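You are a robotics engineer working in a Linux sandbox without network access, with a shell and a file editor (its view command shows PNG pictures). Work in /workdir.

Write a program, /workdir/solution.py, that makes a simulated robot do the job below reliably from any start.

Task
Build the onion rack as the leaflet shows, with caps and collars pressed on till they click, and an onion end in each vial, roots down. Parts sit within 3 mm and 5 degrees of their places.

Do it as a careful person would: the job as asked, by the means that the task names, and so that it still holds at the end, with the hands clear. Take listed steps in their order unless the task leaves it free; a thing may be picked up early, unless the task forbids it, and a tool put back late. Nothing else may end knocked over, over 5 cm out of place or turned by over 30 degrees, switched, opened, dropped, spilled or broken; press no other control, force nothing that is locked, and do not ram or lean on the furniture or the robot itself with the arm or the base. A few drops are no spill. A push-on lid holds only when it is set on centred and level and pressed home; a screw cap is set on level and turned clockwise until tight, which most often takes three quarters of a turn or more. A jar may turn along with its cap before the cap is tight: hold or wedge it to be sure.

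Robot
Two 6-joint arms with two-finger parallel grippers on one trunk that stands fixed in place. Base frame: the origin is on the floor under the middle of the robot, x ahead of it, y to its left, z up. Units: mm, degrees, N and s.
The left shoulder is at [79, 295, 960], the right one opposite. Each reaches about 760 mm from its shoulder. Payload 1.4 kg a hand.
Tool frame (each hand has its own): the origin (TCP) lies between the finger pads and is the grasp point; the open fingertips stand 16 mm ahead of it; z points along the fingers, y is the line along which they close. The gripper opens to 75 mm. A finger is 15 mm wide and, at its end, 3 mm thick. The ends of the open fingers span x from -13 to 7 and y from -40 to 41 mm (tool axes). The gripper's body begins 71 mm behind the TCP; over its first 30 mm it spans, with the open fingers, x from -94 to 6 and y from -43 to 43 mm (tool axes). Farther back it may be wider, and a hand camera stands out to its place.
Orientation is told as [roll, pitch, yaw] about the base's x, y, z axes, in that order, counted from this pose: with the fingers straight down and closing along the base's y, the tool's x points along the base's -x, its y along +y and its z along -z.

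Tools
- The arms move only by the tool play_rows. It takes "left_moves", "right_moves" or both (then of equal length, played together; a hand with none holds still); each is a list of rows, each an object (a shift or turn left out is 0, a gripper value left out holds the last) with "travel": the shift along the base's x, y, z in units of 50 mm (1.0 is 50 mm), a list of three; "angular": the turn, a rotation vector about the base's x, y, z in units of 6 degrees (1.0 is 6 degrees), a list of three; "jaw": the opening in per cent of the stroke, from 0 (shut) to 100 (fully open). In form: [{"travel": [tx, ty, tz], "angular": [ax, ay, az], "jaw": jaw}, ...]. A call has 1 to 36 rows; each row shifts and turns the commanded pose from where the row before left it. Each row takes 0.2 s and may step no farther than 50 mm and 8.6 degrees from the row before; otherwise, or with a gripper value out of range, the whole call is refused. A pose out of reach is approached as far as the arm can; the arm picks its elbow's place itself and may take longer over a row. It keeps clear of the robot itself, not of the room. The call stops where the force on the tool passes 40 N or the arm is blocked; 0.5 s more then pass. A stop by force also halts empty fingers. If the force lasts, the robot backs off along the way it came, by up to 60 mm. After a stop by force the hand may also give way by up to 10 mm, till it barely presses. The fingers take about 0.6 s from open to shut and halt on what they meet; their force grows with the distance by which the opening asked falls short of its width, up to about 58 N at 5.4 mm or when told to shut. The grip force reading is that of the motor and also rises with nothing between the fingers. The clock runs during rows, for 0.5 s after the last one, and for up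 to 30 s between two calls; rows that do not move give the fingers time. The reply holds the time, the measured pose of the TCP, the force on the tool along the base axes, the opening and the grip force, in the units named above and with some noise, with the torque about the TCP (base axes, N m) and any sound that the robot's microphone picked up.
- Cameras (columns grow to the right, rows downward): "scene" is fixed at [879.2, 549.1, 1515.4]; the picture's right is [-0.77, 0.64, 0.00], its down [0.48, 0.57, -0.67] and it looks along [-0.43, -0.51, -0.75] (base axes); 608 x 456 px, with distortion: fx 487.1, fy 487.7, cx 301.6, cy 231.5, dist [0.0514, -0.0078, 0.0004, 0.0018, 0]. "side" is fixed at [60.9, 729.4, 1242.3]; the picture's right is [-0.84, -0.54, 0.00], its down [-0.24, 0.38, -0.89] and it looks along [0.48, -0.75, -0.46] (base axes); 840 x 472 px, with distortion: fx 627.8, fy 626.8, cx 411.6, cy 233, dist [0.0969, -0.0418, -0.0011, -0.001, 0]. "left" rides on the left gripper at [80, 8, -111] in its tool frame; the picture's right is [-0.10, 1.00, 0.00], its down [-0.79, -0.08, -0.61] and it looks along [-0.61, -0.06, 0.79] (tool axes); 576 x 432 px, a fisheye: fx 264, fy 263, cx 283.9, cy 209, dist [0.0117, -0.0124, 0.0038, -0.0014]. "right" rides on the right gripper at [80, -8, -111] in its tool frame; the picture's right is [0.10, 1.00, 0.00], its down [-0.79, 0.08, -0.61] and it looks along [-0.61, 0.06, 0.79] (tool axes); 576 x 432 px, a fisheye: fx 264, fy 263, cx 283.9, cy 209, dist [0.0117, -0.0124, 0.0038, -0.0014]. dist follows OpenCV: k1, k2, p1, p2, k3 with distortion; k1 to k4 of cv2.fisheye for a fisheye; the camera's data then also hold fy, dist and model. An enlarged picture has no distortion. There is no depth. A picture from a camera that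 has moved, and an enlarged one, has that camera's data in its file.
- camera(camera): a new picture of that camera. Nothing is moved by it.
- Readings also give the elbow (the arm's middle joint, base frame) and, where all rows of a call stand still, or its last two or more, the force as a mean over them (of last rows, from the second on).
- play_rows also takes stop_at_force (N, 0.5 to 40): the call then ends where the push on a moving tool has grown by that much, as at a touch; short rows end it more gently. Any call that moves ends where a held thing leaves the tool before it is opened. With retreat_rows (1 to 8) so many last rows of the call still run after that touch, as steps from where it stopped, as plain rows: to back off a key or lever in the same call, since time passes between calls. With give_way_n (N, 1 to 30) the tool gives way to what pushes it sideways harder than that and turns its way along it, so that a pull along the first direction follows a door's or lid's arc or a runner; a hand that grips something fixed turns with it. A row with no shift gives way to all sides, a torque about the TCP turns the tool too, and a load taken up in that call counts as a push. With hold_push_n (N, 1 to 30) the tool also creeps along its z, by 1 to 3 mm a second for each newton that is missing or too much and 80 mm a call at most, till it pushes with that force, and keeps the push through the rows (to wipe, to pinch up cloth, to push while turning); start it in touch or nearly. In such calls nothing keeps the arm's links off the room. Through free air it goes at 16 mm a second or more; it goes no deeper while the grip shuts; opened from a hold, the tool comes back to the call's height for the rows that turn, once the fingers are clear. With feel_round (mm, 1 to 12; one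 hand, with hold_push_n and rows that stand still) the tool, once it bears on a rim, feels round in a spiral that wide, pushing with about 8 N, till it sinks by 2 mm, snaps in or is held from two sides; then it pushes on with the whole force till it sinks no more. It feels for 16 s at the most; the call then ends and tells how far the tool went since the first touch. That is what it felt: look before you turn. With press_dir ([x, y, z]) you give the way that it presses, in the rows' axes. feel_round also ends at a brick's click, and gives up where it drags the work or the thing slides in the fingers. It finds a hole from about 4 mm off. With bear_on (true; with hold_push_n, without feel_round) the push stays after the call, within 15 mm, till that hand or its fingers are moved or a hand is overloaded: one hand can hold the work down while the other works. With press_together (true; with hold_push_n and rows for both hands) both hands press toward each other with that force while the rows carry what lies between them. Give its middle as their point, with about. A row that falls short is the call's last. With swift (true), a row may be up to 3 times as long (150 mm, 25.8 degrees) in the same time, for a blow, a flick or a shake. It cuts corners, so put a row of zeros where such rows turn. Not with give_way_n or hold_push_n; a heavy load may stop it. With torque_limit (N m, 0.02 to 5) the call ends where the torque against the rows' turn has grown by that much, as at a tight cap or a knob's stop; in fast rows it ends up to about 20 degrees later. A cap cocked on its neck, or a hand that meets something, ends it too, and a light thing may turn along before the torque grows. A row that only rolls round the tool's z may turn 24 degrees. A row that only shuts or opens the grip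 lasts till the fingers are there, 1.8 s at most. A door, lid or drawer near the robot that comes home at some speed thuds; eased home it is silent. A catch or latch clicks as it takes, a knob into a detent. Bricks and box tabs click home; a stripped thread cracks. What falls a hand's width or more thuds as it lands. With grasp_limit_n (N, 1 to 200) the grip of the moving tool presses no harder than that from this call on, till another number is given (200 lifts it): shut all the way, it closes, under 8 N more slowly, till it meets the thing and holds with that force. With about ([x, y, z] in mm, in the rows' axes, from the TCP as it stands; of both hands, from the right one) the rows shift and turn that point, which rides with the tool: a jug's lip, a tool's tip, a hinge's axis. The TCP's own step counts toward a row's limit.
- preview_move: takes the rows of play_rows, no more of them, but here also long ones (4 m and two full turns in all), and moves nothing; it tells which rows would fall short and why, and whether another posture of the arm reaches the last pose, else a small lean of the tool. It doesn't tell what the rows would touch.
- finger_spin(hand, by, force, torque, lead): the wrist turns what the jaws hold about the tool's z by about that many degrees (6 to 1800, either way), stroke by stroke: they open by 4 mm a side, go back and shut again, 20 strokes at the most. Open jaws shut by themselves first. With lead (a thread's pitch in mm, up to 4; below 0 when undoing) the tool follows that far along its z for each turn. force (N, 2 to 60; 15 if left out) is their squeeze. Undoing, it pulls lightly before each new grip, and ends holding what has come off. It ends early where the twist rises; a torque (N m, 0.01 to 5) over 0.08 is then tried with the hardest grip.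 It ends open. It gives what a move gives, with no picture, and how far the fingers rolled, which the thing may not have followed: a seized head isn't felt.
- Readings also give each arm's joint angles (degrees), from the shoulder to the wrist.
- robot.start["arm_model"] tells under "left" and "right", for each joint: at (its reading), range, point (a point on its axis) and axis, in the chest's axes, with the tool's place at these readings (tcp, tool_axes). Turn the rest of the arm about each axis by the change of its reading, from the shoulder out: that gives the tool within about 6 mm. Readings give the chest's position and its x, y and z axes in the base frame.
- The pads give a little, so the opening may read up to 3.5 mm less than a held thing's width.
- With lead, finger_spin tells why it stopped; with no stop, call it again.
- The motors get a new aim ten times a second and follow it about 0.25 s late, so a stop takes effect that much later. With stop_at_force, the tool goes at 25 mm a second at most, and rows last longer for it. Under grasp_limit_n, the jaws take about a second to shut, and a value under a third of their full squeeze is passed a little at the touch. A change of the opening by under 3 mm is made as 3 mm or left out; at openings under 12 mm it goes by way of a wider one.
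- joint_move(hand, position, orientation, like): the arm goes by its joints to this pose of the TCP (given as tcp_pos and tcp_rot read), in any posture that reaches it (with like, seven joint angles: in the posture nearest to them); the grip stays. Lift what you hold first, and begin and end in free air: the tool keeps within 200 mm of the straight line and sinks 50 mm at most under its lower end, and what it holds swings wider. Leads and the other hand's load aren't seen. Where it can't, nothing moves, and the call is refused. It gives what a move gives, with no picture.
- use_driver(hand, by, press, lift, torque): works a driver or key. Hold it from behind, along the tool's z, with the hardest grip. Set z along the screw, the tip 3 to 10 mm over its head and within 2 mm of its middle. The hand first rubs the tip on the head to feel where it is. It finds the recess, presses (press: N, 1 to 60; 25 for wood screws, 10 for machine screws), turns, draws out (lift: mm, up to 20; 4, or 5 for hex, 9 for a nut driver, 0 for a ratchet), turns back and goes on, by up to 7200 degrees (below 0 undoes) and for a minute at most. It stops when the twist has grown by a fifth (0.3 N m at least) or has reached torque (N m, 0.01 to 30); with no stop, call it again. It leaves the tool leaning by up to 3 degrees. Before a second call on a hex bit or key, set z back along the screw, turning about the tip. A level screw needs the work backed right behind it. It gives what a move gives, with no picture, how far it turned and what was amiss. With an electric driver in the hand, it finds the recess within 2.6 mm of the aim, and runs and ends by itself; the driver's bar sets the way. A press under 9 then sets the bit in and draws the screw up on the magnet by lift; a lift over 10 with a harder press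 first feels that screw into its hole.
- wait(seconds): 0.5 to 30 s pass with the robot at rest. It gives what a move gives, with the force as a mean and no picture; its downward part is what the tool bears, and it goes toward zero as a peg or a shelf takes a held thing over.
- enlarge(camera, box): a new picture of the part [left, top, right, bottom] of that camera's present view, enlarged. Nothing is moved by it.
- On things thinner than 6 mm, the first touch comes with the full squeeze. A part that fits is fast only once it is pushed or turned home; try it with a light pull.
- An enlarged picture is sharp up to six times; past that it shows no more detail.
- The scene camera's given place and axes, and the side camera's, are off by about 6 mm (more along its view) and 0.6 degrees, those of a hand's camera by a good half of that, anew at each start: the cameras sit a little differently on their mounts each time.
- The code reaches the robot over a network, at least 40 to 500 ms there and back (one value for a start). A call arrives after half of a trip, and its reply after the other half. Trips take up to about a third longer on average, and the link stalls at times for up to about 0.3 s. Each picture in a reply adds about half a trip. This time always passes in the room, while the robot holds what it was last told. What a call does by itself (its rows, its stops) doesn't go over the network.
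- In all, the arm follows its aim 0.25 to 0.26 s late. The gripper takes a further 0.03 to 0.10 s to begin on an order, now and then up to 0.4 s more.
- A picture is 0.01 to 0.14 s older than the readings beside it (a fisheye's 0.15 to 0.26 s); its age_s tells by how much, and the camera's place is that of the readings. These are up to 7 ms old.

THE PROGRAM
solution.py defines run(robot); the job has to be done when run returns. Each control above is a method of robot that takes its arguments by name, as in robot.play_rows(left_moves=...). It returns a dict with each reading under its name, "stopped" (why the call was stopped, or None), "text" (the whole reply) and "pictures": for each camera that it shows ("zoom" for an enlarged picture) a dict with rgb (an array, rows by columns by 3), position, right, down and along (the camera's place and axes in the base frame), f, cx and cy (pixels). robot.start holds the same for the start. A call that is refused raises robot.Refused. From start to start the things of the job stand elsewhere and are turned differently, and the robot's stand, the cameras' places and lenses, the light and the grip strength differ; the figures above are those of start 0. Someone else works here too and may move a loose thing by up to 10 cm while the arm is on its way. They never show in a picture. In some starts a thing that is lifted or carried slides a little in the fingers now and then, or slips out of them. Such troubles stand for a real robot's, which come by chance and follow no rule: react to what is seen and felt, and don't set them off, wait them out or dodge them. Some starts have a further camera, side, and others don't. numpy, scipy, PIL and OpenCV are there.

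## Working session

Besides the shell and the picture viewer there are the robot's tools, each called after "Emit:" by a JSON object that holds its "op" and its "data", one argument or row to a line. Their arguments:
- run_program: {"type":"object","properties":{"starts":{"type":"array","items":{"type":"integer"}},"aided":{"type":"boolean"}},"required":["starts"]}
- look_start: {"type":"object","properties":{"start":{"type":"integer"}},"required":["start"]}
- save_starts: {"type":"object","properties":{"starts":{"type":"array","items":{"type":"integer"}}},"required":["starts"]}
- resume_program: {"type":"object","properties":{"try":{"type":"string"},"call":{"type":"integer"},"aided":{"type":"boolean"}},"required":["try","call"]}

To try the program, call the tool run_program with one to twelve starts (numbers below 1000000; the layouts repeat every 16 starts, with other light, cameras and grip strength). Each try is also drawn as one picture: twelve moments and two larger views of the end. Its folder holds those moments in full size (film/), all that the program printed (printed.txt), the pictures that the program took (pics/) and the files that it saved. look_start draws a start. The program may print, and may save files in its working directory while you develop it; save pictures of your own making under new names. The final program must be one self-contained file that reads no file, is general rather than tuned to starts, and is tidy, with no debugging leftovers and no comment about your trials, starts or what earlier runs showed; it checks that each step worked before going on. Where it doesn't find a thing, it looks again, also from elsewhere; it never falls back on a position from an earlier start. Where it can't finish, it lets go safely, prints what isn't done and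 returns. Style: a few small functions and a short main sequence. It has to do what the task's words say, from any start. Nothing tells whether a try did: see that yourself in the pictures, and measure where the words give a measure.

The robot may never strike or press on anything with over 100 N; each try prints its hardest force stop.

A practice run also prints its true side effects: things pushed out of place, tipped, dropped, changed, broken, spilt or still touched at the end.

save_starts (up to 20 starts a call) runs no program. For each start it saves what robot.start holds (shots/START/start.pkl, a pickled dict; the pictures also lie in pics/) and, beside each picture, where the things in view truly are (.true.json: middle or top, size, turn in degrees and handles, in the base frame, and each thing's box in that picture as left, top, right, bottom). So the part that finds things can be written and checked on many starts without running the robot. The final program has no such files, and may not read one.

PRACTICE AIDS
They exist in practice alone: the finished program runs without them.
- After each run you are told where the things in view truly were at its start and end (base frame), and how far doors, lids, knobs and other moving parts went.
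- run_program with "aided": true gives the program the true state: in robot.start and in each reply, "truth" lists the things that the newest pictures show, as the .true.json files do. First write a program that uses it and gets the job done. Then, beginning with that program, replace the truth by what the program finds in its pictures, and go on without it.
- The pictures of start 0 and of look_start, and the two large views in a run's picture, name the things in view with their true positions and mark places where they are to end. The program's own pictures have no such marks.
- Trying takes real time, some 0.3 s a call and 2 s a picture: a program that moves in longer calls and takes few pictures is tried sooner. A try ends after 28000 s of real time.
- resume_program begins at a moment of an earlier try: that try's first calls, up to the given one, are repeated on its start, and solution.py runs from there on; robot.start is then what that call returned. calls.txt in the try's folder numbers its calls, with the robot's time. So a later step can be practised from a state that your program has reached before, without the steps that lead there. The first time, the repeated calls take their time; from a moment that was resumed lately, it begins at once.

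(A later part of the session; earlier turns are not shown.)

```bash
cd /workdir && cat build.sh && wc -l src/*.py dev/*.py && cat src/1_geometry.py src/2_parts.py
```

```text
#!/bin/bash
# usage: build.sh [extra dev files...]  -> solution.py ; dev/lib.py holds the sources alone
cd /workdir; cat src/*.py > dev/lib.py; cat dev/lib.py "$@" > solution.py; python3 -m py_compile solution.py
    90 src/1_geometry.py
   117 src/2_parts.py
   150 src/3_vision.py
   207 src/4_arm.py
   110 src/5_survey.py
   131 src/6_plan.py
   188 src/7_job.py
    32 dev/cal1.py
    27 dev/cal2.py
    36 dev/cam0.py
    61 dev/dbg.py
    26 dev/exp1.py
    18 dev/exp10.py
    33 dev/exp11.py
    24 dev/exp2.py
    37 dev/exp3.py
    22 dev/exp4.py
    26 dev/exp5.py
    16 dev/exp6.py
    33 dev/exp7.py
    56 dev/exp8.py
    25 dev/exp9.py
   143 dev/find.py
    62 dev/fit0.py
    18 dev/fits.py
    62 dev/hooks.py
    45 dev/kin.py
   993 dev/lib.py
    18 dev/load.py
    16 dev/logger.py
     8 dev/says.py
     6 dev/t1.py
    21 dev/t10.py
    17 dev/t11.py
     4 dev/t12.py
    21 dev/t13.py
    26 dev/t14.py
    13 dev/t15.py
    13 dev/t16.py
    20 dev/t17.py
     8 dev/t2.py
    15 dev/t3.py
    14 dev/t4.py
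    21 dev/t5.py
     7 dev/t6.py
    16 dev/t7.py
     8 dev/t8.py
    15 dev/t9.py
    14 dev/t_cal.py
    26 dev/t_plan.py
    11 dev/t_views.py
    13 dev/track.py
  3139 total
"""Builds the green onion rack: posts, rail, caps, vials, collars and onions, in the leaflet's order.

Poses are 4 x 4 matrices in mm, angles are in degrees. Each arm first calibrates itself on the slate base, and
every part is then found, gripped, lined up and checked by fitting its outline to the hand cameras' pictures.
"""
from collections import namedtuple
from functools import lru_cache
from itertools import product

import cv2
import numpy as np
from scipy import ndimage
from scipy.optimize import least_squares
from scipy.spatial.transform import Rotation

X, Y, Z = np.eye(3)
inv = np.linalg.inv
norm = np.linalg.norm


class Trouble(Exception):
    """A step did not work out."""


# ---------------------------------------------------------------- geometry

def shift(*v):
    v = np.asarray(v[0] if len(v) == 1 else v, float)
    pose = np.tile(np.eye(4), v.shape[:-1] + (1, 1))
    pose[..., :3, 3] = v
    return pose


def turn(axis, angle):
    angle = np.radians(angle)
    i, j = {'x': (1, 2), 'y': (2, 0), 'z': (0, 1)}[axis]
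    pose = np.tile(np.eye(4), np.shape(angle) + (1, 1))
    pose[..., i, i] = pose[..., j, j] = np.cos(angle)
    pose[..., j, i], pose[..., i, j] = np.sin(angle), -np.sin(angle)
    return pose


def frame(axes, origin):
    pose = shift(origin)
    pose[:3, :3] = Rotation.from_matrix(axes).as_matrix()
    return pose


def twist(v):
    """The pose for three shifts and a rotation vector."""
    pose = shift(v[:3])
    pose[:3, :3] = cv2.Rodrigues(np.radians(v[3:]))[0]
    return pose


def gap_between(a, b):
    """The shift and the rotation vector, both in base axes, that lead from pose a to pose b."""
    spin = Rotation.from_matrix(b[:3, :3] @ a[:3, :3].T).as_rotvec(degrees=True)
    return np.r_[b[:3, 3] - a[:3, 3], spin]


def displaced(pose, v):
    """The pose shifted, and turned about its own origin, by v in base axes."""
    return shift(pose[:3, 3]) @ twist(v) @ shift(-pose[:3, 3]) @ pose


def carry(pose, points):
    return np.asarray(points, float) @ np.swapaxes(pose[..., :3, :3], -1, -2) + pose[..., None, :3, 3]


def raised(pose, height):
    return shift(0, 0, height) @ pose


def yaw_of(pose):
    return np.degrees(np.arctan2(pose[1, 0], pose[0, 0]))


def tilt_of(pose):
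    return np.degrees(np.arccos(np.clip(pose[2, 2], -1, 1)))


def wrap(angle, period=360):
    return (angle + period / 2) % period - period / 2


def tool_pose(point, heading, pitch):
    """The tool at a point with its pads upright, its fingers leaning by pitch from straight down toward heading."""
    return shift(point) @ turn('z', heading) @ turn('y', 180 - np.asarray(pitch))


# ---------------------------------------------------------------- the parts

TABLE = 740.0
SOCKETS, WELLS = (-132, 132), (-84, -28, 28, 84)
# A part is a stack of boxes and cylinders, each (half length, half width, radius, bottom, top), from its foot up.
SHAPES = {
    'base': [(155, 45, 0, 0, 28)],
    'rail': [(152, 25, 0, 0, 12)],
    'post': [(12.8, 12.8, 0, 0.2, 57.8), (0, 0, 6, 58, 77), (0, 0, 4, 77, 80)],
    'cap': [(0, 0, 12, 0, 17.8)],
    'vial': [(0, 0, 16, 0, 88)],
    'collar': [(0, 0, 12.3, 0, 7), (0, 0, 17, 7, 19)],
    'onion': [(0, 0, 4.4, 0, 120), (0, 0, 0.1, 120, 135)],
    'leaflet': [(1, 212, 0, 0, 300)],
}
# Openings in a part's top, each (place along x, half side, radius).
HOLES = {
    'base': [(x, 13.5, 0) for x in SOCKETS] + [(x, 0, 16.7) for x in WELLS],
    'rail': [(x, 0, 6.6) for x in SOCKETS] + [(x, 0, 16.7) for x in WELLS],
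    'collar': [(0, 0, 12)],
}
# An onion's outline above its roots, as (radius, height).
ONION = [(4.7, 12), (6.1, 21), (5.3, 40), (4.9, 70), (4.5, 121), (2.5, 126), (2.2, 129), (0.3, 135)]


class Thing:
    """A part or an obstacle at a pose."""

    def __init__(self, kind, pose, solids=None):
        self.kind, self.pose, self.solids = kind, pose, solids or SHAPES[kind]
        self.height = self.solids[-1][4]

    @property
    def middle(self):
        return carry(self.pose, [[0, 0, self.height / 2]])[0]

    @property
    def rims(self):
        points = [outline(hx, hy, radius, z, 14)[0] for hx, hy, radius, *ends in self.solids for z in ends]
        return carry(self.pose, np.vstack(points))

    def distance(self, points):
        """How far points lie outside the thing."""
        p = carry(inv(self.pose), points)
        best = np.inf
        for hx, hy, radius, low, high in self.solids:
            dx, dy = np.abs(p[..., 0]) - hx, np.abs(p[..., 1]) - hy
            side = np.hypot(np.maximum(dx, 0), np.maximum(dy, 0)) + np.minimum(np.maximum(dx, dy), 0) - radius
            end = np.maximum(low - p[..., 2], p[..., 2] - high)
            outside = np.hypot(np.maximum(side, 0), np.maximum(end, 0))
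            best = np.minimum(best, outside + np.minimum(np.maximum(side, end), 0))
        return best

    def hides(self, eye, points, margin):
        """Which points the thing, grown by the margin, hides from the eye."""
        start = carry(inv(self.pose), [eye])[0]
        ray = carry(inv(self.pose), points) - start + 1e-9
        hidden = np.zeros(len(points), bool)
        for hx, hy, radius, low, high in self.solids:
            a = (np.array([-hx - radius, -hy - radius, low]) - margin - start) / ray
            b = (np.array([hx + radius, hy + radius, high]) + margin - start) / ray
            enter, leave = np.minimum(a, b).max(1), np.maximum(a, b).min(1)
            if radius:
                length = (ray[:, :2] ** 2).sum(1)
                nearest = -ray[:, :2] @ start[:2] / length
                chord = nearest ** 2 - (start[:2] @ start[:2] - (radius + margin) ** 2) / length
                half = np.sqrt(np.maximum(chord, 0))
                enter, leave = np.maximum(enter, nearest - half), np.minimum(leave, nearest + half)
            hidden |= (enter < leave) & (enter < 1) & (leave > 0)
        return hidden

    def edges(self, eye):
        """Points on the edges that the thing shows to the eye, and the edges' directions there."""
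        ex, ey, _ = carry(inv(self.pose), [eye])[0] + 1e-9
        points, directions = (np.vstack(column) for column in zip(*self.lines(ex, ey)))
        points, directions = carry(self.pose, points), directions @ self.pose[:3, :3].T
        shown = ~self.hides(eye, points, -0.15)
        return points[shown], directions[shown]

    def lines(self, ex, ey):
        """The thing's edges and its outline from one side, in its own axes."""
        if self.kind == 'onion':
            sides = np.outer([-1, 1], [-ey, ex]) / np.hypot(ex, ey)
            return [segment((*a * side, low), (*b * side, high), 2.0)
                    for side in sides for (a, low), (b, high) in zip(ONION, ONION[1:])]
        step = 5.0 if self.kind in ('base', 'rail', 'leaflet') else 2.0
        lines = [outline(half, half, radius, self.height, step, x) for x, half, radius in HOLES.get(self.kind, [])]
        for hx, hy, radius, low, high in self.solids:
            lines.append(outline(hx, hy, radius, high, step))
            if self.kind == 'base':
                continue
            lines.append(outline(hx, hy, radius, low, step))
            if radius:
                angles = np.arctan2(ey, ex) + np.array([-1, 1]) * np.arccos(min(1, radius / np.hypot(ex, ey)))
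                corners = radius * np.c_[np.cos(angles), np.sin(angles)]
            else:
                corners = np.array([(hx, hy), (-hx, hy), (-hx, -hy), (hx, -hy)])
            lines += [segment((*corner, low), (*corner, high), 2.0) for corner in corners]
        return lines


def segment(a, b, step):
    a, b = np.array(a, float), np.array(b, float)
    count = max(3, int(norm(b - a) / step))
    return a + np.outer((np.arange(count) + 0.5) / count, b - a), np.tile((b - a) / norm(b - a), (count, 1))


def outline(hx, hy, radius, z, step, x=0):
    """Points and directions round a level circle or rectangle."""
    if radius:
        a = np.linspace(0, 2 * np.pi, max(12, int(2 * np.pi * radius / step)), endpoint=False)
        return np.c_[x + radius * np.cos(a), radius * np.sin(a), z + 0 * a], np.c_[-np.sin(a), np.cos(a), 0 * a]
    corners = [(x + hx, hy, z), (x - hx, hy, z), (x - hx, -hy, z), (x + hx, -hy, z)]
    sides = [segment(corners[i - 1], corners[i], step) for i in range(4)]
    return tuple(np.vstack(column) for column in zip(*sides))
```

```bash
cd /workdir && cat src/3_vision.py src/4_arm.py
```

```text
# ---------------------------------------------------------------- pictures

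def sample(image, pixels, outside=None):
    """The image's values at pixel positions of any shape."""
    flat = pixels.reshape(-1, 2).astype(np.float32)
    grid = np.vstack([flat, np.zeros((-len(flat) % 1024, 2), np.float32)]).reshape(-1, 1024, 2)
    border = cv2.BORDER_REPLICATE if outside is None else cv2.BORDER_CONSTANT
    values = cv2.remap(image, grid, None, cv2.INTER_LINEAR, borderMode=border, borderValue=outside or 0)
    return values.reshape(-1, *image.shape[2:])[:len(flat)].reshape(*pixels.shape[:-1], *image.shape[2:])


class View:
    """A hand camera's picture, wide or enlarged, with the camera's pose and a map of what the hand hides."""

    def __init__(self, picture):
        self.rgb = picture['rgb']
        self.focal = np.array([picture['f'], picture.get('fy', picture['f'])])
        self.centre = np.array([picture['cx'], picture['cy']])
        self.fisheye = picture['dist'] if picture.get('model') == 'fisheye' else None
        self.pose = frame(np.array([picture['right'], picture['down'], picture['along']]).T, picture['position'])
        self.tone = cv2.GaussianBlur(np.sqrt(self.rgb.astype(np.float32) + 4), (0, 0), 0.8)
        self.blind = np.zeros(self.rgb.shape[:2], np.float32)
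        if self.fisheye is not None:
            rows, columns = np.indices(self.blind.shape)
            self.blind[np.hypot(columns - self.centre[0], rows - self.centre[1]) > 1.06 * self.focal[0]] = 1

    @property
    def eye(self):
        return self.pose[:3, 3]

    def project(self, points):
        p = (np.asarray(points, float) - self.eye) @ self.pose[:3, :3]
        if self.fisheye is None:
            return p[..., :2] / np.maximum(p[..., 2:], 1) * self.focal + self.centre
        radius = np.hypot(p[..., 0], p[..., 1]) + 1e-9
        angle = np.minimum(np.arctan2(radius, p[..., 2]), 1.5)
        bent = angle * np.polyval([*self.fisheye[3::-1], 1], angle ** 2)
        return p[..., :2] * (bent / radius)[..., None] * self.focal + self.centre

    def cover(self, points):
        """Marks the convex hull of the points as hidden."""
        hull = cv2.convexHull(np.clip(self.project(points), -3000, 3000).astype(np.int32))
        cv2.fillConvexPoly(self.blind, hull, 1)
        cv2.polylines(self.blind, [hull], True, 1, 2 + int(self.focal[0] / 100))

    def shows(self, pixels):
        return sample(self.blind, pixels, outside=1) < 0.01

    def edge_pixels(self, points, directions):
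        """Where edge points fall in the picture, and the unit vectors across the edges there."""
        pixels = self.project(points)
        along = self.project(points + 0.1 * directions) - pixels
        return pixels, along[:, ::-1] * [-1, 1] / (norm(along, axis=1, keepdims=True) + 1e-9)

    def slopes(self, blur):
        tone = cv2.GaussianBlur(self.tone, (0, 0), blur)
        return cv2.Sobel(tone, -1, 1, 0) * (blur / 4), cv2.Sobel(tone, -1, 0, 1) * (blur / 4)

    def nearest_edges(self, pixels, across, reach, strong):
        """How far across each expected edge the picture's edge lies, and how clear it is, from 0 to 1."""
        steps = np.arange(-reach - 1.5, reach + 1.51, 0.5)
        lines = pixels[:, None] + steps[:, None] * across[:, None]
        along = across[:, None, ::-1] * [-1, 1] * max(1, self.focal[0] / 500)
        profile = sum(sample(self.tone, lines + k * along) for k in (-1, 0, 1)) / 3
        slope, steps = norm(profile[:, 2:] - profile[:, :-2], axis=2), steps[1:-1]
        peak = np.pad((slope[:, 1:-1] >= slope[:, 2:]) & (slope[:, 1:-1] > slope[:, :-2]), ((0, 0), (1, 1)))
        merit = peak * np.minimum(slope, 1.5 * strong) * np.exp(-0.5 * (steps / (0.6 * reach)) ** 2)
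        best, row = np.clip(merit.argmax(1), 1, len(steps) - 2), np.arange(len(pixels))
        a, b, c = (slope[row, best + k] for k in (-1, 0, 1))
        offset = steps[best] + 0.5 * np.clip(0.5 * (a - c) / (a - 2 * b + c - 1e-9), -1, 1)
        return offset, np.minimum(b / strong[:, 0], 1) * peak[row, best]


def visible_edges(view, things, others):
    """The things' edge points that neither they, the others nor the hand hide, and the contrast to expect."""
    found = []
    for thing in things:
        points, directions = thing.edges(view.eye)
        shown = view.shows(view.project(points))
        for other in (*things, *others):
            if other is not thing:
                shown &= ~other.hides(view.eye, points, -0.15 if other in things else 1.5)
        found.append((points[shown], directions[shown], np.full((shown.sum(), 1), FAINT.get(thing.kind, 0.4))))
    return (np.vstack(column) for column in zip(*found))


FAINT = {'vial': 0.12}


def align(view, things, pivot, spread, reach, others=(), turns=(0,)):
    """Fits things, as one body, to a picture.

    They may shift and turn about the pivot pose's axes by about spread (three mm, three degrees); they are looked
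    for within reach mm and at the given turns about the pivot's z. Returns the motion that puts them right and
    the share of their edges that the picture then confirms.
    """
    spread = np.array(spread, float)
    scale = view.focal[0] / np.mean([norm(thing.middle - view.eye) for thing in things])
    stride = max(1.5, reach * scale / 12)

    def motion(x):
        return pivot @ twist(x * spread) @ inv(pivot)

    def look(x):
        move = motion(x)
        points, directions, strong = visible_edges(
            view, [Thing(thing.kind, move @ thing.pose, thing.solids) for thing in things], others)
        if len(points) < 12:
            raise Trouble('out of sight')
        pixels, across = view.edge_pixels(points, directions)
        rates = [view.project(carry(motion(x + 0.01 * e) @ inv(move), points)) - pixels for e in np.eye(6)]
        return pixels, across, strong, np.stack(rates, 2) / 0.01

    try:
        x = best_start(view, look, [np.r_[np.zeros(5), angle / spread[5]] for angle in turns], reach * scale, stride)
        for width in np.geomspace(max(4, 2.5 * stride), 2, 7):
            pixels, across, strong, rates = look(x)
            offset, clear = view.nearest_edges(pixels, across, width, strong)
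            rates, step = np.einsum('ni,nik->nk', across, rates), np.zeros(6)
            for _ in range(8):
                weight = 4 * clear / (1 + ((offset - rates @ step) / max(0.45, 0.15 * width)) ** 2) ** 2
                step = np.linalg.solve(rates.T @ (weight[:, None] * rates) + np.eye(6), rates.T @ (weight * offset) - x)
            x = x + step
    except Trouble:
        return np.eye(4), 0.0
    close = np.abs(offset - rates @ step) < max(0.8, 0.3 * scale)
    return motion(x), float(np.mean(close * clear))


def best_start(view, look, starts, reach, stride):
    """Slides the expected edges over the picture and gives the parameters at which most of them meet an edge."""
    slope_u, slope_v = view.slopes(max(1, 0.6 * stride))
    steps = stride * np.arange(-np.ceil(reach / stride), np.ceil(reach / stride) + 1)
    slides = np.stack(np.meshgrid(steps, steps), -1).reshape(-1, 2)
    best = (-np.inf, None)
    for x in starts:
        pixels, across, strong, rates = look(x)
        at = pixels + slides[:, None]
        du, dv = sample(slope_u, at), sample(slope_v, at)
        cu, cv = across[:, :1], across[:, 1:]
        contrast = norm(du * cu + dv * cv, axis=2) - norm(dv * cu - du * cv, axis=2)
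        merit = (np.clip(contrast / strong[:, 0] / 2, -1, 1) * view.shows(at)).mean(1)
        merit *= 1 - 0.1 * (norm(slides, axis=1) / (reach + stride)) ** 2
        if merit.max() > best[0]:
            rates = rates.reshape(-1, 6)
            wanted = np.tile(slides[merit.argmax()], len(pixels))
            best = (merit.max(), x + np.linalg.solve(rates.T @ rates + len(pixels) * stride ** 2 * np.eye(6), rates.T @ wanted))
    return best[1]


# ---------------------------------------------------------------- the arms

UPPER, FORE, WRIST = 264.0, np.array([245.0, 0, 60]), 74.0
TOOL = turn('y', 90) @ shift(44, 0, 166.3)
LIMITS = np.array([[-100, -45, 0, -88, -88, -118], [100, 100, 150, 88, 88, 118]])
# How far each motor trails its command, and each link its motor.
FRICTION = np.array([0.18, 0.62, 0.33, 0.25, 0.34, 0.36])
PLAY = np.array([0.13, 0, 0, 0, 0.07, 0.07])
STIFFNESS = np.array([80.0, 80, 80, 10, 10, 10])
FULL_GAP = 75.0
FINGERTIP = np.array([6.0, 1.5, 16.0])
# A finger's corners as (x, distance from its pad, z) in tool axes.
FINGER = np.array([(x, y, z) for x, thick, z in [(6.5, 2.5, 16), (-6.5, 2.5, 16), (7, 6, -10), (-29, 6, -10),
                                                 (7, 23, -52), (-60, 16, -38), (7, 23, -62), (-98, 23, -50)]
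                   for y in (0, thick)])


def hand_pieces(gap):
    """The corners of the two fingers and of the gripper's body in tool axes."""
    fingers = [(FINGER + [0, gap / 2, 0]) * [1, side, 1] for side in (-1, 1)]
    half = max(45, gap / 2 + 25)
    return fingers + [np.array([(x, y, z) for x in (8, -98) for y in np.linspace(-half, half, 7) for z in (-58, -88)])]


def forward(q):
    """The tool's pose, seen from the shoulder's foot, for the joint angles."""
    a, b, c, d, e, f = np.moveaxis(q, -1, 0)
    return (turn('z', a) @ shift(20, 0, 0) @ turn('y', b) @ shift(0, 0, UPPER) @ turn('y', c - 90) @ shift(FORE)
            @ turn('y', d) @ shift(WRIST, 0, 0) @ turn('z', e) @ turn('x', f) @ TOOL)


def inverse(pose):
    """The joint angles for tool poses, or as near as the arm reaches, and how far they are inside its limits."""
    hand = pose @ inv(TOOL)
    a = np.degrees(np.arctan2(hand[..., 1, 3], hand[..., 0, 3]))
    hand = turn('z', -a) @ hand
    pitch = np.arctan2(-hand[..., 2, 0], hand[..., 0, 0])
    e, f = np.degrees([np.arcsin(np.clip(hand[..., 1, 0], -1, 1)), np.arctan2(-hand[..., 1, 2], hand[..., 1, 1])])
    out, up = hand[..., 0, 3] - 20 - WRIST * np.cos(pitch), hand[..., 2, 3] + WRIST * np.sin(pitch)
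    fore = norm(FORE)
    beyond = np.maximum(np.hypot(out, up) - (UPPER + fore - 1.5), 0)
    span = np.hypot(out, up) - beyond
    bend = np.degrees(np.arccos(np.clip((span ** 2 - UPPER ** 2 - fore ** 2) / (2 * UPPER * fore), -1, 1)))
    lean = np.arccos(np.clip((UPPER ** 2 + span ** 2 - fore ** 2) / (2 * UPPER * span), -1, 1))
    b, c = np.degrees(np.arctan2(out, up) - lean), bend + np.degrees(np.arctan2(FORE[2], FORE[0]))
    d = np.degrees(pitch) - (b + c - 90)
    q = np.stack([a, b, c, d, e, f], -1)
    return q, np.minimum(bend - 9 - beyond, np.minimum(q - LIMITS[0], LIMITS[1] - q).min(-1))


class Arm:
    """One arm with its gripper and camera. Its poses are true ones: the readings, corrected by the calibration."""

    def __init__(self, robot, side):
        self.robot, self.side, self.sign = robot, side, 1 if side == 'left' else -1
        self.reply, self.jaw, self.load, self.clicks = robot.start, 100.0, None, 0
        joints = np.array(self.reply['arm_model'][side]['point']) + self.reply['chest position']
        self.foot = self.shoulder = shift(*joints[0, :2], joints[1, 2])
        self.zero, self.flex = np.zeros(6), np.eye(4)
        self.mount = self.given_mount = inv(self.reading) @ View(self.reply['pictures'][side]).pose
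        self.q = self.joints(self.reading)
        self.restart()

    @property
    def reading(self):
        roll, pitch, yaw = self.reply[self.side + '_tcp_rot']
        spin = turn('z', yaw) @ turn('y', pitch) @ turn('x', roll) @ turn('y', 180)
        return shift(self.reply[self.side + '_tcp_pos']) @ spin

    @property
    def gap(self):
        return self.reply[self.side + '_finger_gap']

    @property
    def pose(self):
        return self.true(self.q)

    def joints(self, reading):
        return inverse(inv(self.shoulder) @ reading)[0]

    def true(self, q):
        return self.foot @ forward(q + self.zero) @ self.flex

    def solve(self, pose):
        q, slack = inverse(inv(self.foot) @ pose @ inv(self.flex))
        return q - self.zero, slack

    def restart(self):
        """Takes the arm to be commanded to where it stands, as it is after a stop."""
        self.aim, self.target, self.lag, self.way = self.reading, self.q, np.zeros(6), np.zeros(6)

    def play(self, path, gap=None, **options):
        """Sends the arm through joint angles, a row each, and tells whether it got through without a stop."""
        rows = []
        self.jaw = self.jaw if gap is None else float(np.clip(100 * gap / FULL_GAP, 0, 100))
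        for q in path:
            self.way, self.target = np.clip(self.way + (q - self.target) / 0.06, -1, 1), q
            aim = self.shoulder @ forward(q + self.lag + (FRICTION + PLAY) * self.way)
            step, self.aim = gap_between(self.aim, aim), aim
            count = int(max(norm(step[:3]) / 48, norm(step[3:]) / 8.3)) + 1
            step = step / count / [50, 50, 50, 6, 6, 6]
            rows += count * [{'travel': step[:3].tolist(), 'angular': step[3:].tolist(), 'jaw': self.jaw}]
        for first in range(0, len(rows), 36):
            self.reply = self.robot.play_rows(**{self.side + '_moves': rows[first:first + 36]}, **options)
            self.clicks += any(word in str(self.reply.get('heard')) for word in ('snap', 'click'))
            motors = self.joints(self.reading)
            self.q = np.clip(self.q, motors - PLAY, motors + PLAY)
            if self.reply['stopped'] or 'short by' in self.reply['text']:
                self.restart()
                return False
        return True

    def route(self, start, end, pace, straight):
        """Joint angles from one pose to another, about pace mm apart, easing in and out."""
        step = gap_between(start, end)
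        count = int(max(norm(step[:3]), norm(step[3:]) * 5) / pace * 1.5) + 1
        shares = (1 - np.cos(np.linspace(0, np.pi, count + 1)[1:])) / 2
        if straight:
            return self.solve(np.array([displaced(start, share * step) for share in shares]))[0]
        return np.outer(1 - shares, self.solve(start)[0]) + np.outer(shares, self.solve(end)[0])

    def glide(self, pose, pace=40.0, straight=True, **options):
        path = self.route(self.true(self.target), pose, pace, straight)
        return self.play([*path, path[-1], path[-1]], **options)

    def bear(self, steps, point):
        """Goes through steps, each a pose, the force to push with there through a point of the tool, and its rows."""
        path = [self.target]
        for pose, force, rows in steps:
            q = self.solve(pose)[0]
            spots = carry(self.true(q + 0.01 * np.vstack([np.zeros(6), np.eye(6)])), [point])[:, 0]
            torque = np.degrees((spots[1:] - spots[0]) / 0.01 @ force) / 1000
            path += list(np.linspace(path[-1], q + np.degrees(torque / STIFFNESS), rows + 1)[1:])
        return self.play([*path[1:], path[-1]])

    def relax(self):
        """Stops pushing, and stays where the arm is."""
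        rows = int(np.abs(self.target - self.q).max() / 2) + 2
        self.play(np.linspace(self.target, self.q, rows + 1)[1:])

    def rest(self):
        """Learns by how much the arm, hanging free, is off its target."""
        self.lag, self.target = self.lag + self.target - self.q, self.q

    def descend(self, pose, heights):
        """Comes down over a pose through free air by stages, each of which corrects the error of the one before."""
        for height in heights:
            self.rest()
            self.glide(raised(pose, height), 10)

    def view(self, picture):
        """Makes a view of this hand's picture, with the true camera pose and the hand masked."""
        view = View(picture)
        view.q = self.joints(view.pose @ inv(self.given_mount)) + self.q - self.joints(self.reading)
        view.pose = self.true(view.q) @ self.mount
        for piece in hand_pieces(self.gap):
            view.cover(carry(view.pose @ inv(self.mount), piece))
        return view

    def look(self, points=None, margin=12):
        """Takes a wide picture, or an enlarged one round the points."""
        if points is None:
            return self.view(self.robot.camera(camera=self.side)['pictures'][self.side])
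        wide = View(self.robot.start['pictures'][self.side])
        wide.pose = self.pose @ self.mount
        pixels, size = wide.project(points), np.array(wide.rgb.shape[1::-1])
        half = np.clip(np.ptp(pixels, axis=0).max() / 2 + margin, 50, 170)
        centre = np.clip((pixels.min(0) + pixels.max(0)) / 2, half, size - half)
        box = [int(edge) for edge in (*(centre - half), *(centre + half))]
        return self.view(self.robot.enlarge(camera=self.side, box=box)['pictures']['zoom'])

    def find_fingertips(self):
        """Corrects the camera's place on the hand from where it sees the two open fingertips."""
        tips = np.array([(FINGERTIP + [0, self.gap / 2, 0]) * [1, side, 1] for side in (-1, 1)])
        view = self.look(carry(self.pose, tips), 25)
        view.pose = self.given_mount
        bright = ndimage.gaussian_filter(view.rgb.max(2).astype(float), 0.8)
        seen = []
        for u, v in view.project(tips).astype(int):
            half = int(0.085 * view.focal[0])
            left, top = max(u - half, 0), max(v - half, 0)
            patch = bright[top:v + half, left:u + half]
            labels, _ = ndimage.label(patch < np.percentile(patch, [3, 60]) @ [0.6, 0.4])
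            rows, columns = np.nonzero(labels == np.bincount(labels[-1], labels[-1] > 0).argmax())
            seen.append([left + columns[rows <= rows.min() + 0.004 * view.focal[0]].mean(), top + rows.min() - 0.5])
        fit = least_squares(lambda x: (view.project(tips + x) - seen).ravel(), np.zeros(3))
        if np.abs(fit.fun).max() > 0.007 * view.focal[0] or norm(fit.x) > 16:
            return False
        self.mount = shift(-fit.x) @ self.given_mount
        return True

    def calibrate(self, sightings, base):
        """Fits the joints' zero errors to sightings of the base, each the joint angles and the camera's pose as seen
        from the base. Returns where this arm finds the base, starting from a rough pose."""
        q, seen = (np.array(column) for column in zip(*sightings))
        spread = np.r_[[1, 1, 1.5, 3, 3, 3], [1.5] * 3, [0.6] * 3, [60, 60, 10, 0.01, 0.01, 15]]

        def misfit(x):
            x = x * spread
            cameras = self.shoulder @ forward(q + x[:6]) @ twist(x[6:12]) @ self.mount
            errors = np.array([gap_between(a, b) for a, b in zip(cameras, displaced(base, x[12:]) @ seen)])
            return np.r_[(errors / [1.5, 1.5, 1.5, 0.3, 0.3, 0.3]).ravel(), x / spread]

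        x = least_squares(misfit, np.zeros(18), loss='soft_l1').x * spread
        self.zero, self.flex = x[:6], twist(x[6:12])
        return displaced(base, x[12:])
```

```bash
cd /workdir && cat src/5_survey.py dev/find.py
```

```text
# ---------------------------------------------------------------- finding things

def colours(view):
    """Redness, greenness and brightness of each pixel, as logarithms relative to the table top."""
    if not hasattr(view, 'colours'):
        r, g, b = np.moveaxis(np.log(cv2.GaussianBlur(view.rgb.astype(np.float32), (0, 0), 1.0) + 6), 2, 0)
        channels = np.dstack([r - b, g - (r + b) / 2, (r + g + b) / 3])
        pixels = view.project(grid((400, 620), (-420, 350), 10, TABLE))
        values = sample(channels, pixels)[view.shows(pixels)]
        view.colours = channels - np.median(values[values[:, 2] >= np.percentile(values[:, 2], 40)], axis=0)
    return view.colours


def grid(xs, ys, step, z):
    x, y = np.meshgrid(np.arange(*xs, step), np.arange(*ys, step), indexing='ij')
    return np.dstack([x, y, np.full(x.shape, z)])


def spot_base(view, level):
    """A first idea of the base's pose: the best place for a slate-coloured rectangle with lighter surroundings."""
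    points = grid((200, 800), (-450, 400), 5, level + 22)
    pixels = view.project(points)
    red, _, bright = np.moveaxis(sample(colours(view), pixels), 2, 0)
    slate = (((red < -0.2) & (bright < -0.3)) - 0.4) * view.shows(pixels)
    best = (-np.inf,)
    for yaw in range(0, 180, 5):
        distance = Thing('base', turn('z', yaw)).distance(grid((-190, 191), (-190, 191), 5, 14))
        merit = cv2.filter2D(slate, -1, (distance <= 0) - 0.7 * (distance > 10) * (distance < 30), borderType=0)
        best = max(best, (merit.max(), yaw, *points.reshape(-1, 3)[merit.argmax()]))
    return shift(*best[2:4], level) @ turn('z', best[1])


def fit_base(view, guesses):
    """The base's pose in a picture, from the first of the guesses that leads to a good fit, or None."""
    for pose in guesses:
        base = Thing('base', pose)
        for spread, reach, turns in ([15] * 3 + [4] * 3, 45, range(-9, 10, 3)), *[([6] * 3 + [2] * 3, 10, [0])] * 2:
            move, share = align(view, [base], shift(base.middle), spread, reach, turns=turns)
            base.pose = move @ base.pose
        if share > 0.8:
            return base.pose
    return None


def viewpoint(arm, target, heading, pitch, height, aside=0):
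    """A pose with the tool at the height from which the camera sees the target well above the fingers, or as near to
    that as the arm reaches."""
    pose = tool_pose([0, 0, height], heading, pitch)
    eye, sight = (pose @ arm.mount)[:3, 3], pose[:3, :3] @ [-0.3, aside, 0.95]
    pose = shift(target - eye - sight * (target[2] - eye[2]) / sight[2]) @ pose
    inward = (arm.foot[:3, 3] - pose[:3, 3]) * [1, 1, 0]
    poses = shift(np.outer(np.linspace(0, 0.4, 21), inward)) @ pose
    return poses[np.minimum(arm.solve(poses)[1], 8).argmax()]


def level(pose):
    """The pose stood upright on the table."""
    return shift(*pose[:2, 3], TABLE) @ turn('z', yaw_of(pose))


def lookouts(arm):
    """Poses from which an arm's camera overlooks the table."""
    return [tool_pose([x, arm.sign * y, z], arm.sign * heading, pitch) for x, y, z, heading, pitch in
            [(420, 70, 970, -10, 18), (470, 310, 980, -5, 22), (350, 350, 950, 0, 0), (350, 130, 950, 0, 0)]]


def base_lookouts(arm, base):
    """Poses from which an arm's camera sees the base, in postures that differ widely."""
    centre = base[:3, 3]
    bearing = np.degrees(np.arctan2(*(centre - arm.foot[:3, 3])[1::-1]))
    poses = [viewpoint(arm, centre, bearing + arm.sign * swing, pitch, TABLE + height, arm.sign * aside) for
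             swing, pitch, height, aside in [(-30, 10, 160, 0.2), (-25, 35, 160, -0.2), (0, 25, 230, 0),
                                             (45, 35, 160, 0.2), (45, 5, 170, -0.2)]]
    return [pose for pose in poses if arm.solve(pose)[1] > 3]


def park(arm, things=()):
    pose = tool_pose([270, arm.sign * 380, 1000], 0, 0)
    if norm(gap_between(arm.pose, pose)) > 30:
        travel(arm, pose, things)


def calibrate(arm, base=None):
    """Calibrates an arm on the base, whose pose the first arm finds. Returns that pose and the views taken."""
    views, sightings, tips_found, seen = [], [], False, base
    poses = lookouts(arm)
    while poses:
        arm.glide(poses.pop(0), straight=False)
        tips_found = tips_found or arm.find_fingertips()
        views.append(arm.look())
        guesses = [seen] if sightings else (spot_base(views[-1], TABLE + off) for off in (0, 18, -18, 36, -36))
        pose = fit_base(views[-1], guesses)
        if pose is None:
            continue
        if not sightings:
            seen = level(pose)
            poses += base_lookouts(arm, seen)
        sightings.append((views[-1].q, inv(pose) @ views[-1].pose))
        seen = arm.calibrate(sightings, level(seen))
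    park(arm)
    if len(sightings) < 3 or not tips_found:
        raise Trouble(f'the {arm.side} arm could not calibrate itself on the base')
    base = level(seen) if base is None else base
    if base[:3, 0] @ seen[:3, 0] < 0:
        seen = seen @ turn('z', 180)
    arm.foot = base @ inv(seen) @ arm.shoulder
    for view in views:
        view.pose = arm.true(view.q) @ arm.mount
    return base, views


def paint(image, pixels, value, margin=3):
    hull = cv2.convexHull(np.clip(pixels, -3000, 3000).astype(np.int32))
    cv2.fillConvexPoly(image, hull, value)
    cv2.polylines(image, [hull], True, value, margin)


def contrast(slopes, pixels, across):
    du, dv = (sample(slope, pixels) for slope in slopes)
    cu, cv = across[..., :1], across[..., 1:]
    return norm(du * cu + dv * cv, axis=-1) - norm(dv * cu - du * cv, axis=-1)


def unexplained(view, known):
    """Where a picture shows neither the hand nor a known thing."""
    free = 1 - view.blind
    for thing in known:
        paint(free, view.project(thing.rims), 0)
    return free


def nearness(view, points):
    return np.clip(2 - norm(points - view.eye, axis=-1) / 330, 0, 1)


def likeness(view, kind):
    """How much each pixel has a kind's colour, from 0 to 1."""
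    red, green, bright = np.moveaxis(colours(view), 2, 0)
    if kind == 'table':
        return 1.0 * (red > -0.04) * (bright > -0.8)
    if kind in ('collar', 'onion'):
        return np.clip((green - 0.06) / 0.35, 0, 1)
    return np.clip(red / 0.15 - 1.3, 0, 1) * ((green < -0.01) == (kind == 'cap'))


def vote(views, kind, points, known):
    """For points in space, the share of the views in which they have a kind's colour."""
    votes = weights = 0
    for view in views:
        pixels = view.project(points)
        weight = sample(unexplained(view, known), pixels, outside=0) * nearness(view, points)
        votes, weights = votes + weight * sample(likeness(view, kind), pixels), weights + weight
    return votes / (weights + 0.15)


def attitudes(kind):
    """The ways in which a kind of part rests over the origin."""
    if kind == 'rail':
        return [turn('z', yaw) @ shift(0, 0, height) for yaw in range(0, 180, 3) for height in (12, 0)]
    if kind == 'onion':
        return [turn('z', yaw) @ shift(-80, 0, height) @ turn('y', 90) for yaw in range(0, 360, 5) for height in (19, 5.5)]
    return [np.eye(4)]


def colour_maps(views, kind, known, cells):
    """For each attitude, how well a part on each cell fits the views' colours."""
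    heights = (np.arange(6, 84, 15) if kind == 'post' else np.arange(5, 24, 6.5))[:, None, None, None] * Z
    votes = vote(views, kind, cells + heights, known)
    half = 4 * int(np.abs(Thing(kind, attitudes(kind)[0]).rims[:, :2]).max() / 4 + 5)
    window = grid((-half, half + 1), (-half, half + 1), 4, 0) + heights
    for pose in attitudes(kind):
        distance = Thing(kind, pose).distance(window)
        inside = np.clip(0.3 - distance / 3, 0, 1)
        if kind == 'onion':
            inside *= np.interp(carry(inv(pose), window)[..., 2], [30, 105], [-0.3, 1])
        around = (distance > 7) & (distance < 15) & inside.any(axis=(1, 2), keepdims=True)
        kernels = inside / np.abs(inside).sum() - around / around.sum()
        yield sum(cv2.filter2D(layer, -1, kernel, borderType=0) for layer, kernel in zip(votes, kernels) if kernel.any())


def edge_merit(view, poses, edges, free, blur, strong):
    """For each pose, the share of the edges that the view shows at all, and the share that it confirms."""
    points, directions = carry(poses, edges[0]), edges[1] @ np.swapaxes(poses[..., :3, :3], -1, -2)
    pixels, across = view.edge_pixels(points.reshape(-1, 3), directions.reshape(-1, 3))
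    shown = sample(free, pixels, outside=0)
    confirmed = shown * np.clip(contrast(view.slopes(blur), pixels, across) / strong, -1, 1)
    return np.array([shown, confirmed]).reshape(2, len(poses), -1).mean(2)


def edge_maps(views, kind, known, cells):
    """For each attitude, how well a round part on each cell fits the views' edges."""
    edges = [column[::6] for column in Thing(kind, np.eye(4)).edges([300, 0, 300])]
    for pose in attitudes(kind):
        votes = weights = 0
        for view in views:
            near = nearness(view, cells) * (1.0 * view.shows(view.project(cells + 20 * Z)))
            poses = shift(cells[near > 0]) @ pose
            ex, ey, _ = (inv(poses) @ view.pose[:, 3])[:, :3].T
            shares = np.zeros((2, *near.shape))
            if len(poses):
                poses = poses @ turn('z', np.degrees(np.arctan2(ey, ex)))
                shares[:, near > 0] = edge_merit(view, poses, edges, unexplained(view, known), BLUR, STRONG)
            shares = ndimage.maximum_filter(shares, (1, DIL, DIL))
            votes, weights = votes + near * shares[1], weights + near * shares[0]
        yield votes / (weights + 0.7)
BLUR,STRONG,DIL=1.3,0.25,2

def candidates(views, kind, known, table):
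    """Parts of a kind at the poses that the views speak for, each with its merit, the best first."""
    low, high = table.rims.min(0), table.rims.max(0)
    cells = grid((low[0], high[0]), (low[1], high[1]), 4, TABLE)
    maps = list((edge_maps if kind == 'vial' else colour_maps)(views, kind, known, cells))
    merit, best = np.max(maps, 0), np.argmax(maps, 0)
    merit *= np.min([thing.distance(cells + 14 * Z) for thing in known], 0) > 6
    peaks = np.argwhere((merit == ndimage.maximum_filter(merit, 9)) & (merit > 0.1))
    found = [(merit[i, j], shift(cells[i, j]) @ attitudes(kind)[best[i, j]]) for i, j in peaks]
    return sorted(found, key=lambda candidate: -candidate[0])


def confirm(views, part, others):
    """Fits a part in the views that show it best, and gives the share of its edges that they confirm."""
    def sight(view):
        points = part.rims
        shown = view.shows(view.project(points)) & ~np.any([other.hides(view.eye, points, 0) for other in others], 0)
        return shown.mean() ** 3 / norm(part.middle - view.eye)
    turns = range(-45, 45, 9) if part.kind == 'post' else (0,)
    yaw = 0.01 if part.kind in ('cap', 'vial', 'collar') else 3
    fits = [align(view, [part], shift(part.middle), [4, 4, 1.5, 0.01, 0.01, yaw], 7, others, turns)
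            for view in sorted(views, key=sight)[-3:]]
    part.pose = max(fits, key=lambda fit: fit[1])[0] @ part.pose
    return np.mean([share for _, share in fits])


def find_leaflet(views):
    """The leaning leaflet, by the edges of its board."""
    poses = np.array([shift(x, y, TABLE) @ turn('z', yaw) @ turn('y', 28)
                      for x in range(600, 860, 8) for y in range(-300, 200, 8) for yaw in range(-12, 13, 3)])
    corners = [(0, -212, 300), (0, -212, 0), (0, 212, 0), (0, 212, 300)]
    edges = [np.vstack(column) for column in zip(*(segment(corners[i - 1], corners[i], 35) for i in range(4)))]
    merit = sum(edge_merit(view, poses, edges, 1 - view.blind, 2, 0.5)[1] for view in views)
    return Thing('leaflet', poses[merit.argmax()]), merit.max()


def find_table(views, known):
    """The part of the table top that is in reach, as the rectangle that has the table's colour."""
    cells = grid((170, 830), (-720, 560), 5, TABLE)
    top = vote(views, 'table', cells, known) > 0.5
    labels = ndimage.label(ndimage.binary_opening(top, iterations=2))[0]
    top = labels == np.bincount(labels.ravel(), top.ravel() * (labels.ravel() > 0)).argmax()
    xs, ys = cells[top.sum(1) > 60, 0, 0], cells[0, top.sum(0) > 25, 1]
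    centre = (xs[0] + 830) / 2, (ys[0] + ys[-1]) / 2, TABLE
    return Thing('table', shift(centre), [((830 - xs[0]) / 2, (ys[-1] - ys[0]) / 2, 0, -30, 0)])
```

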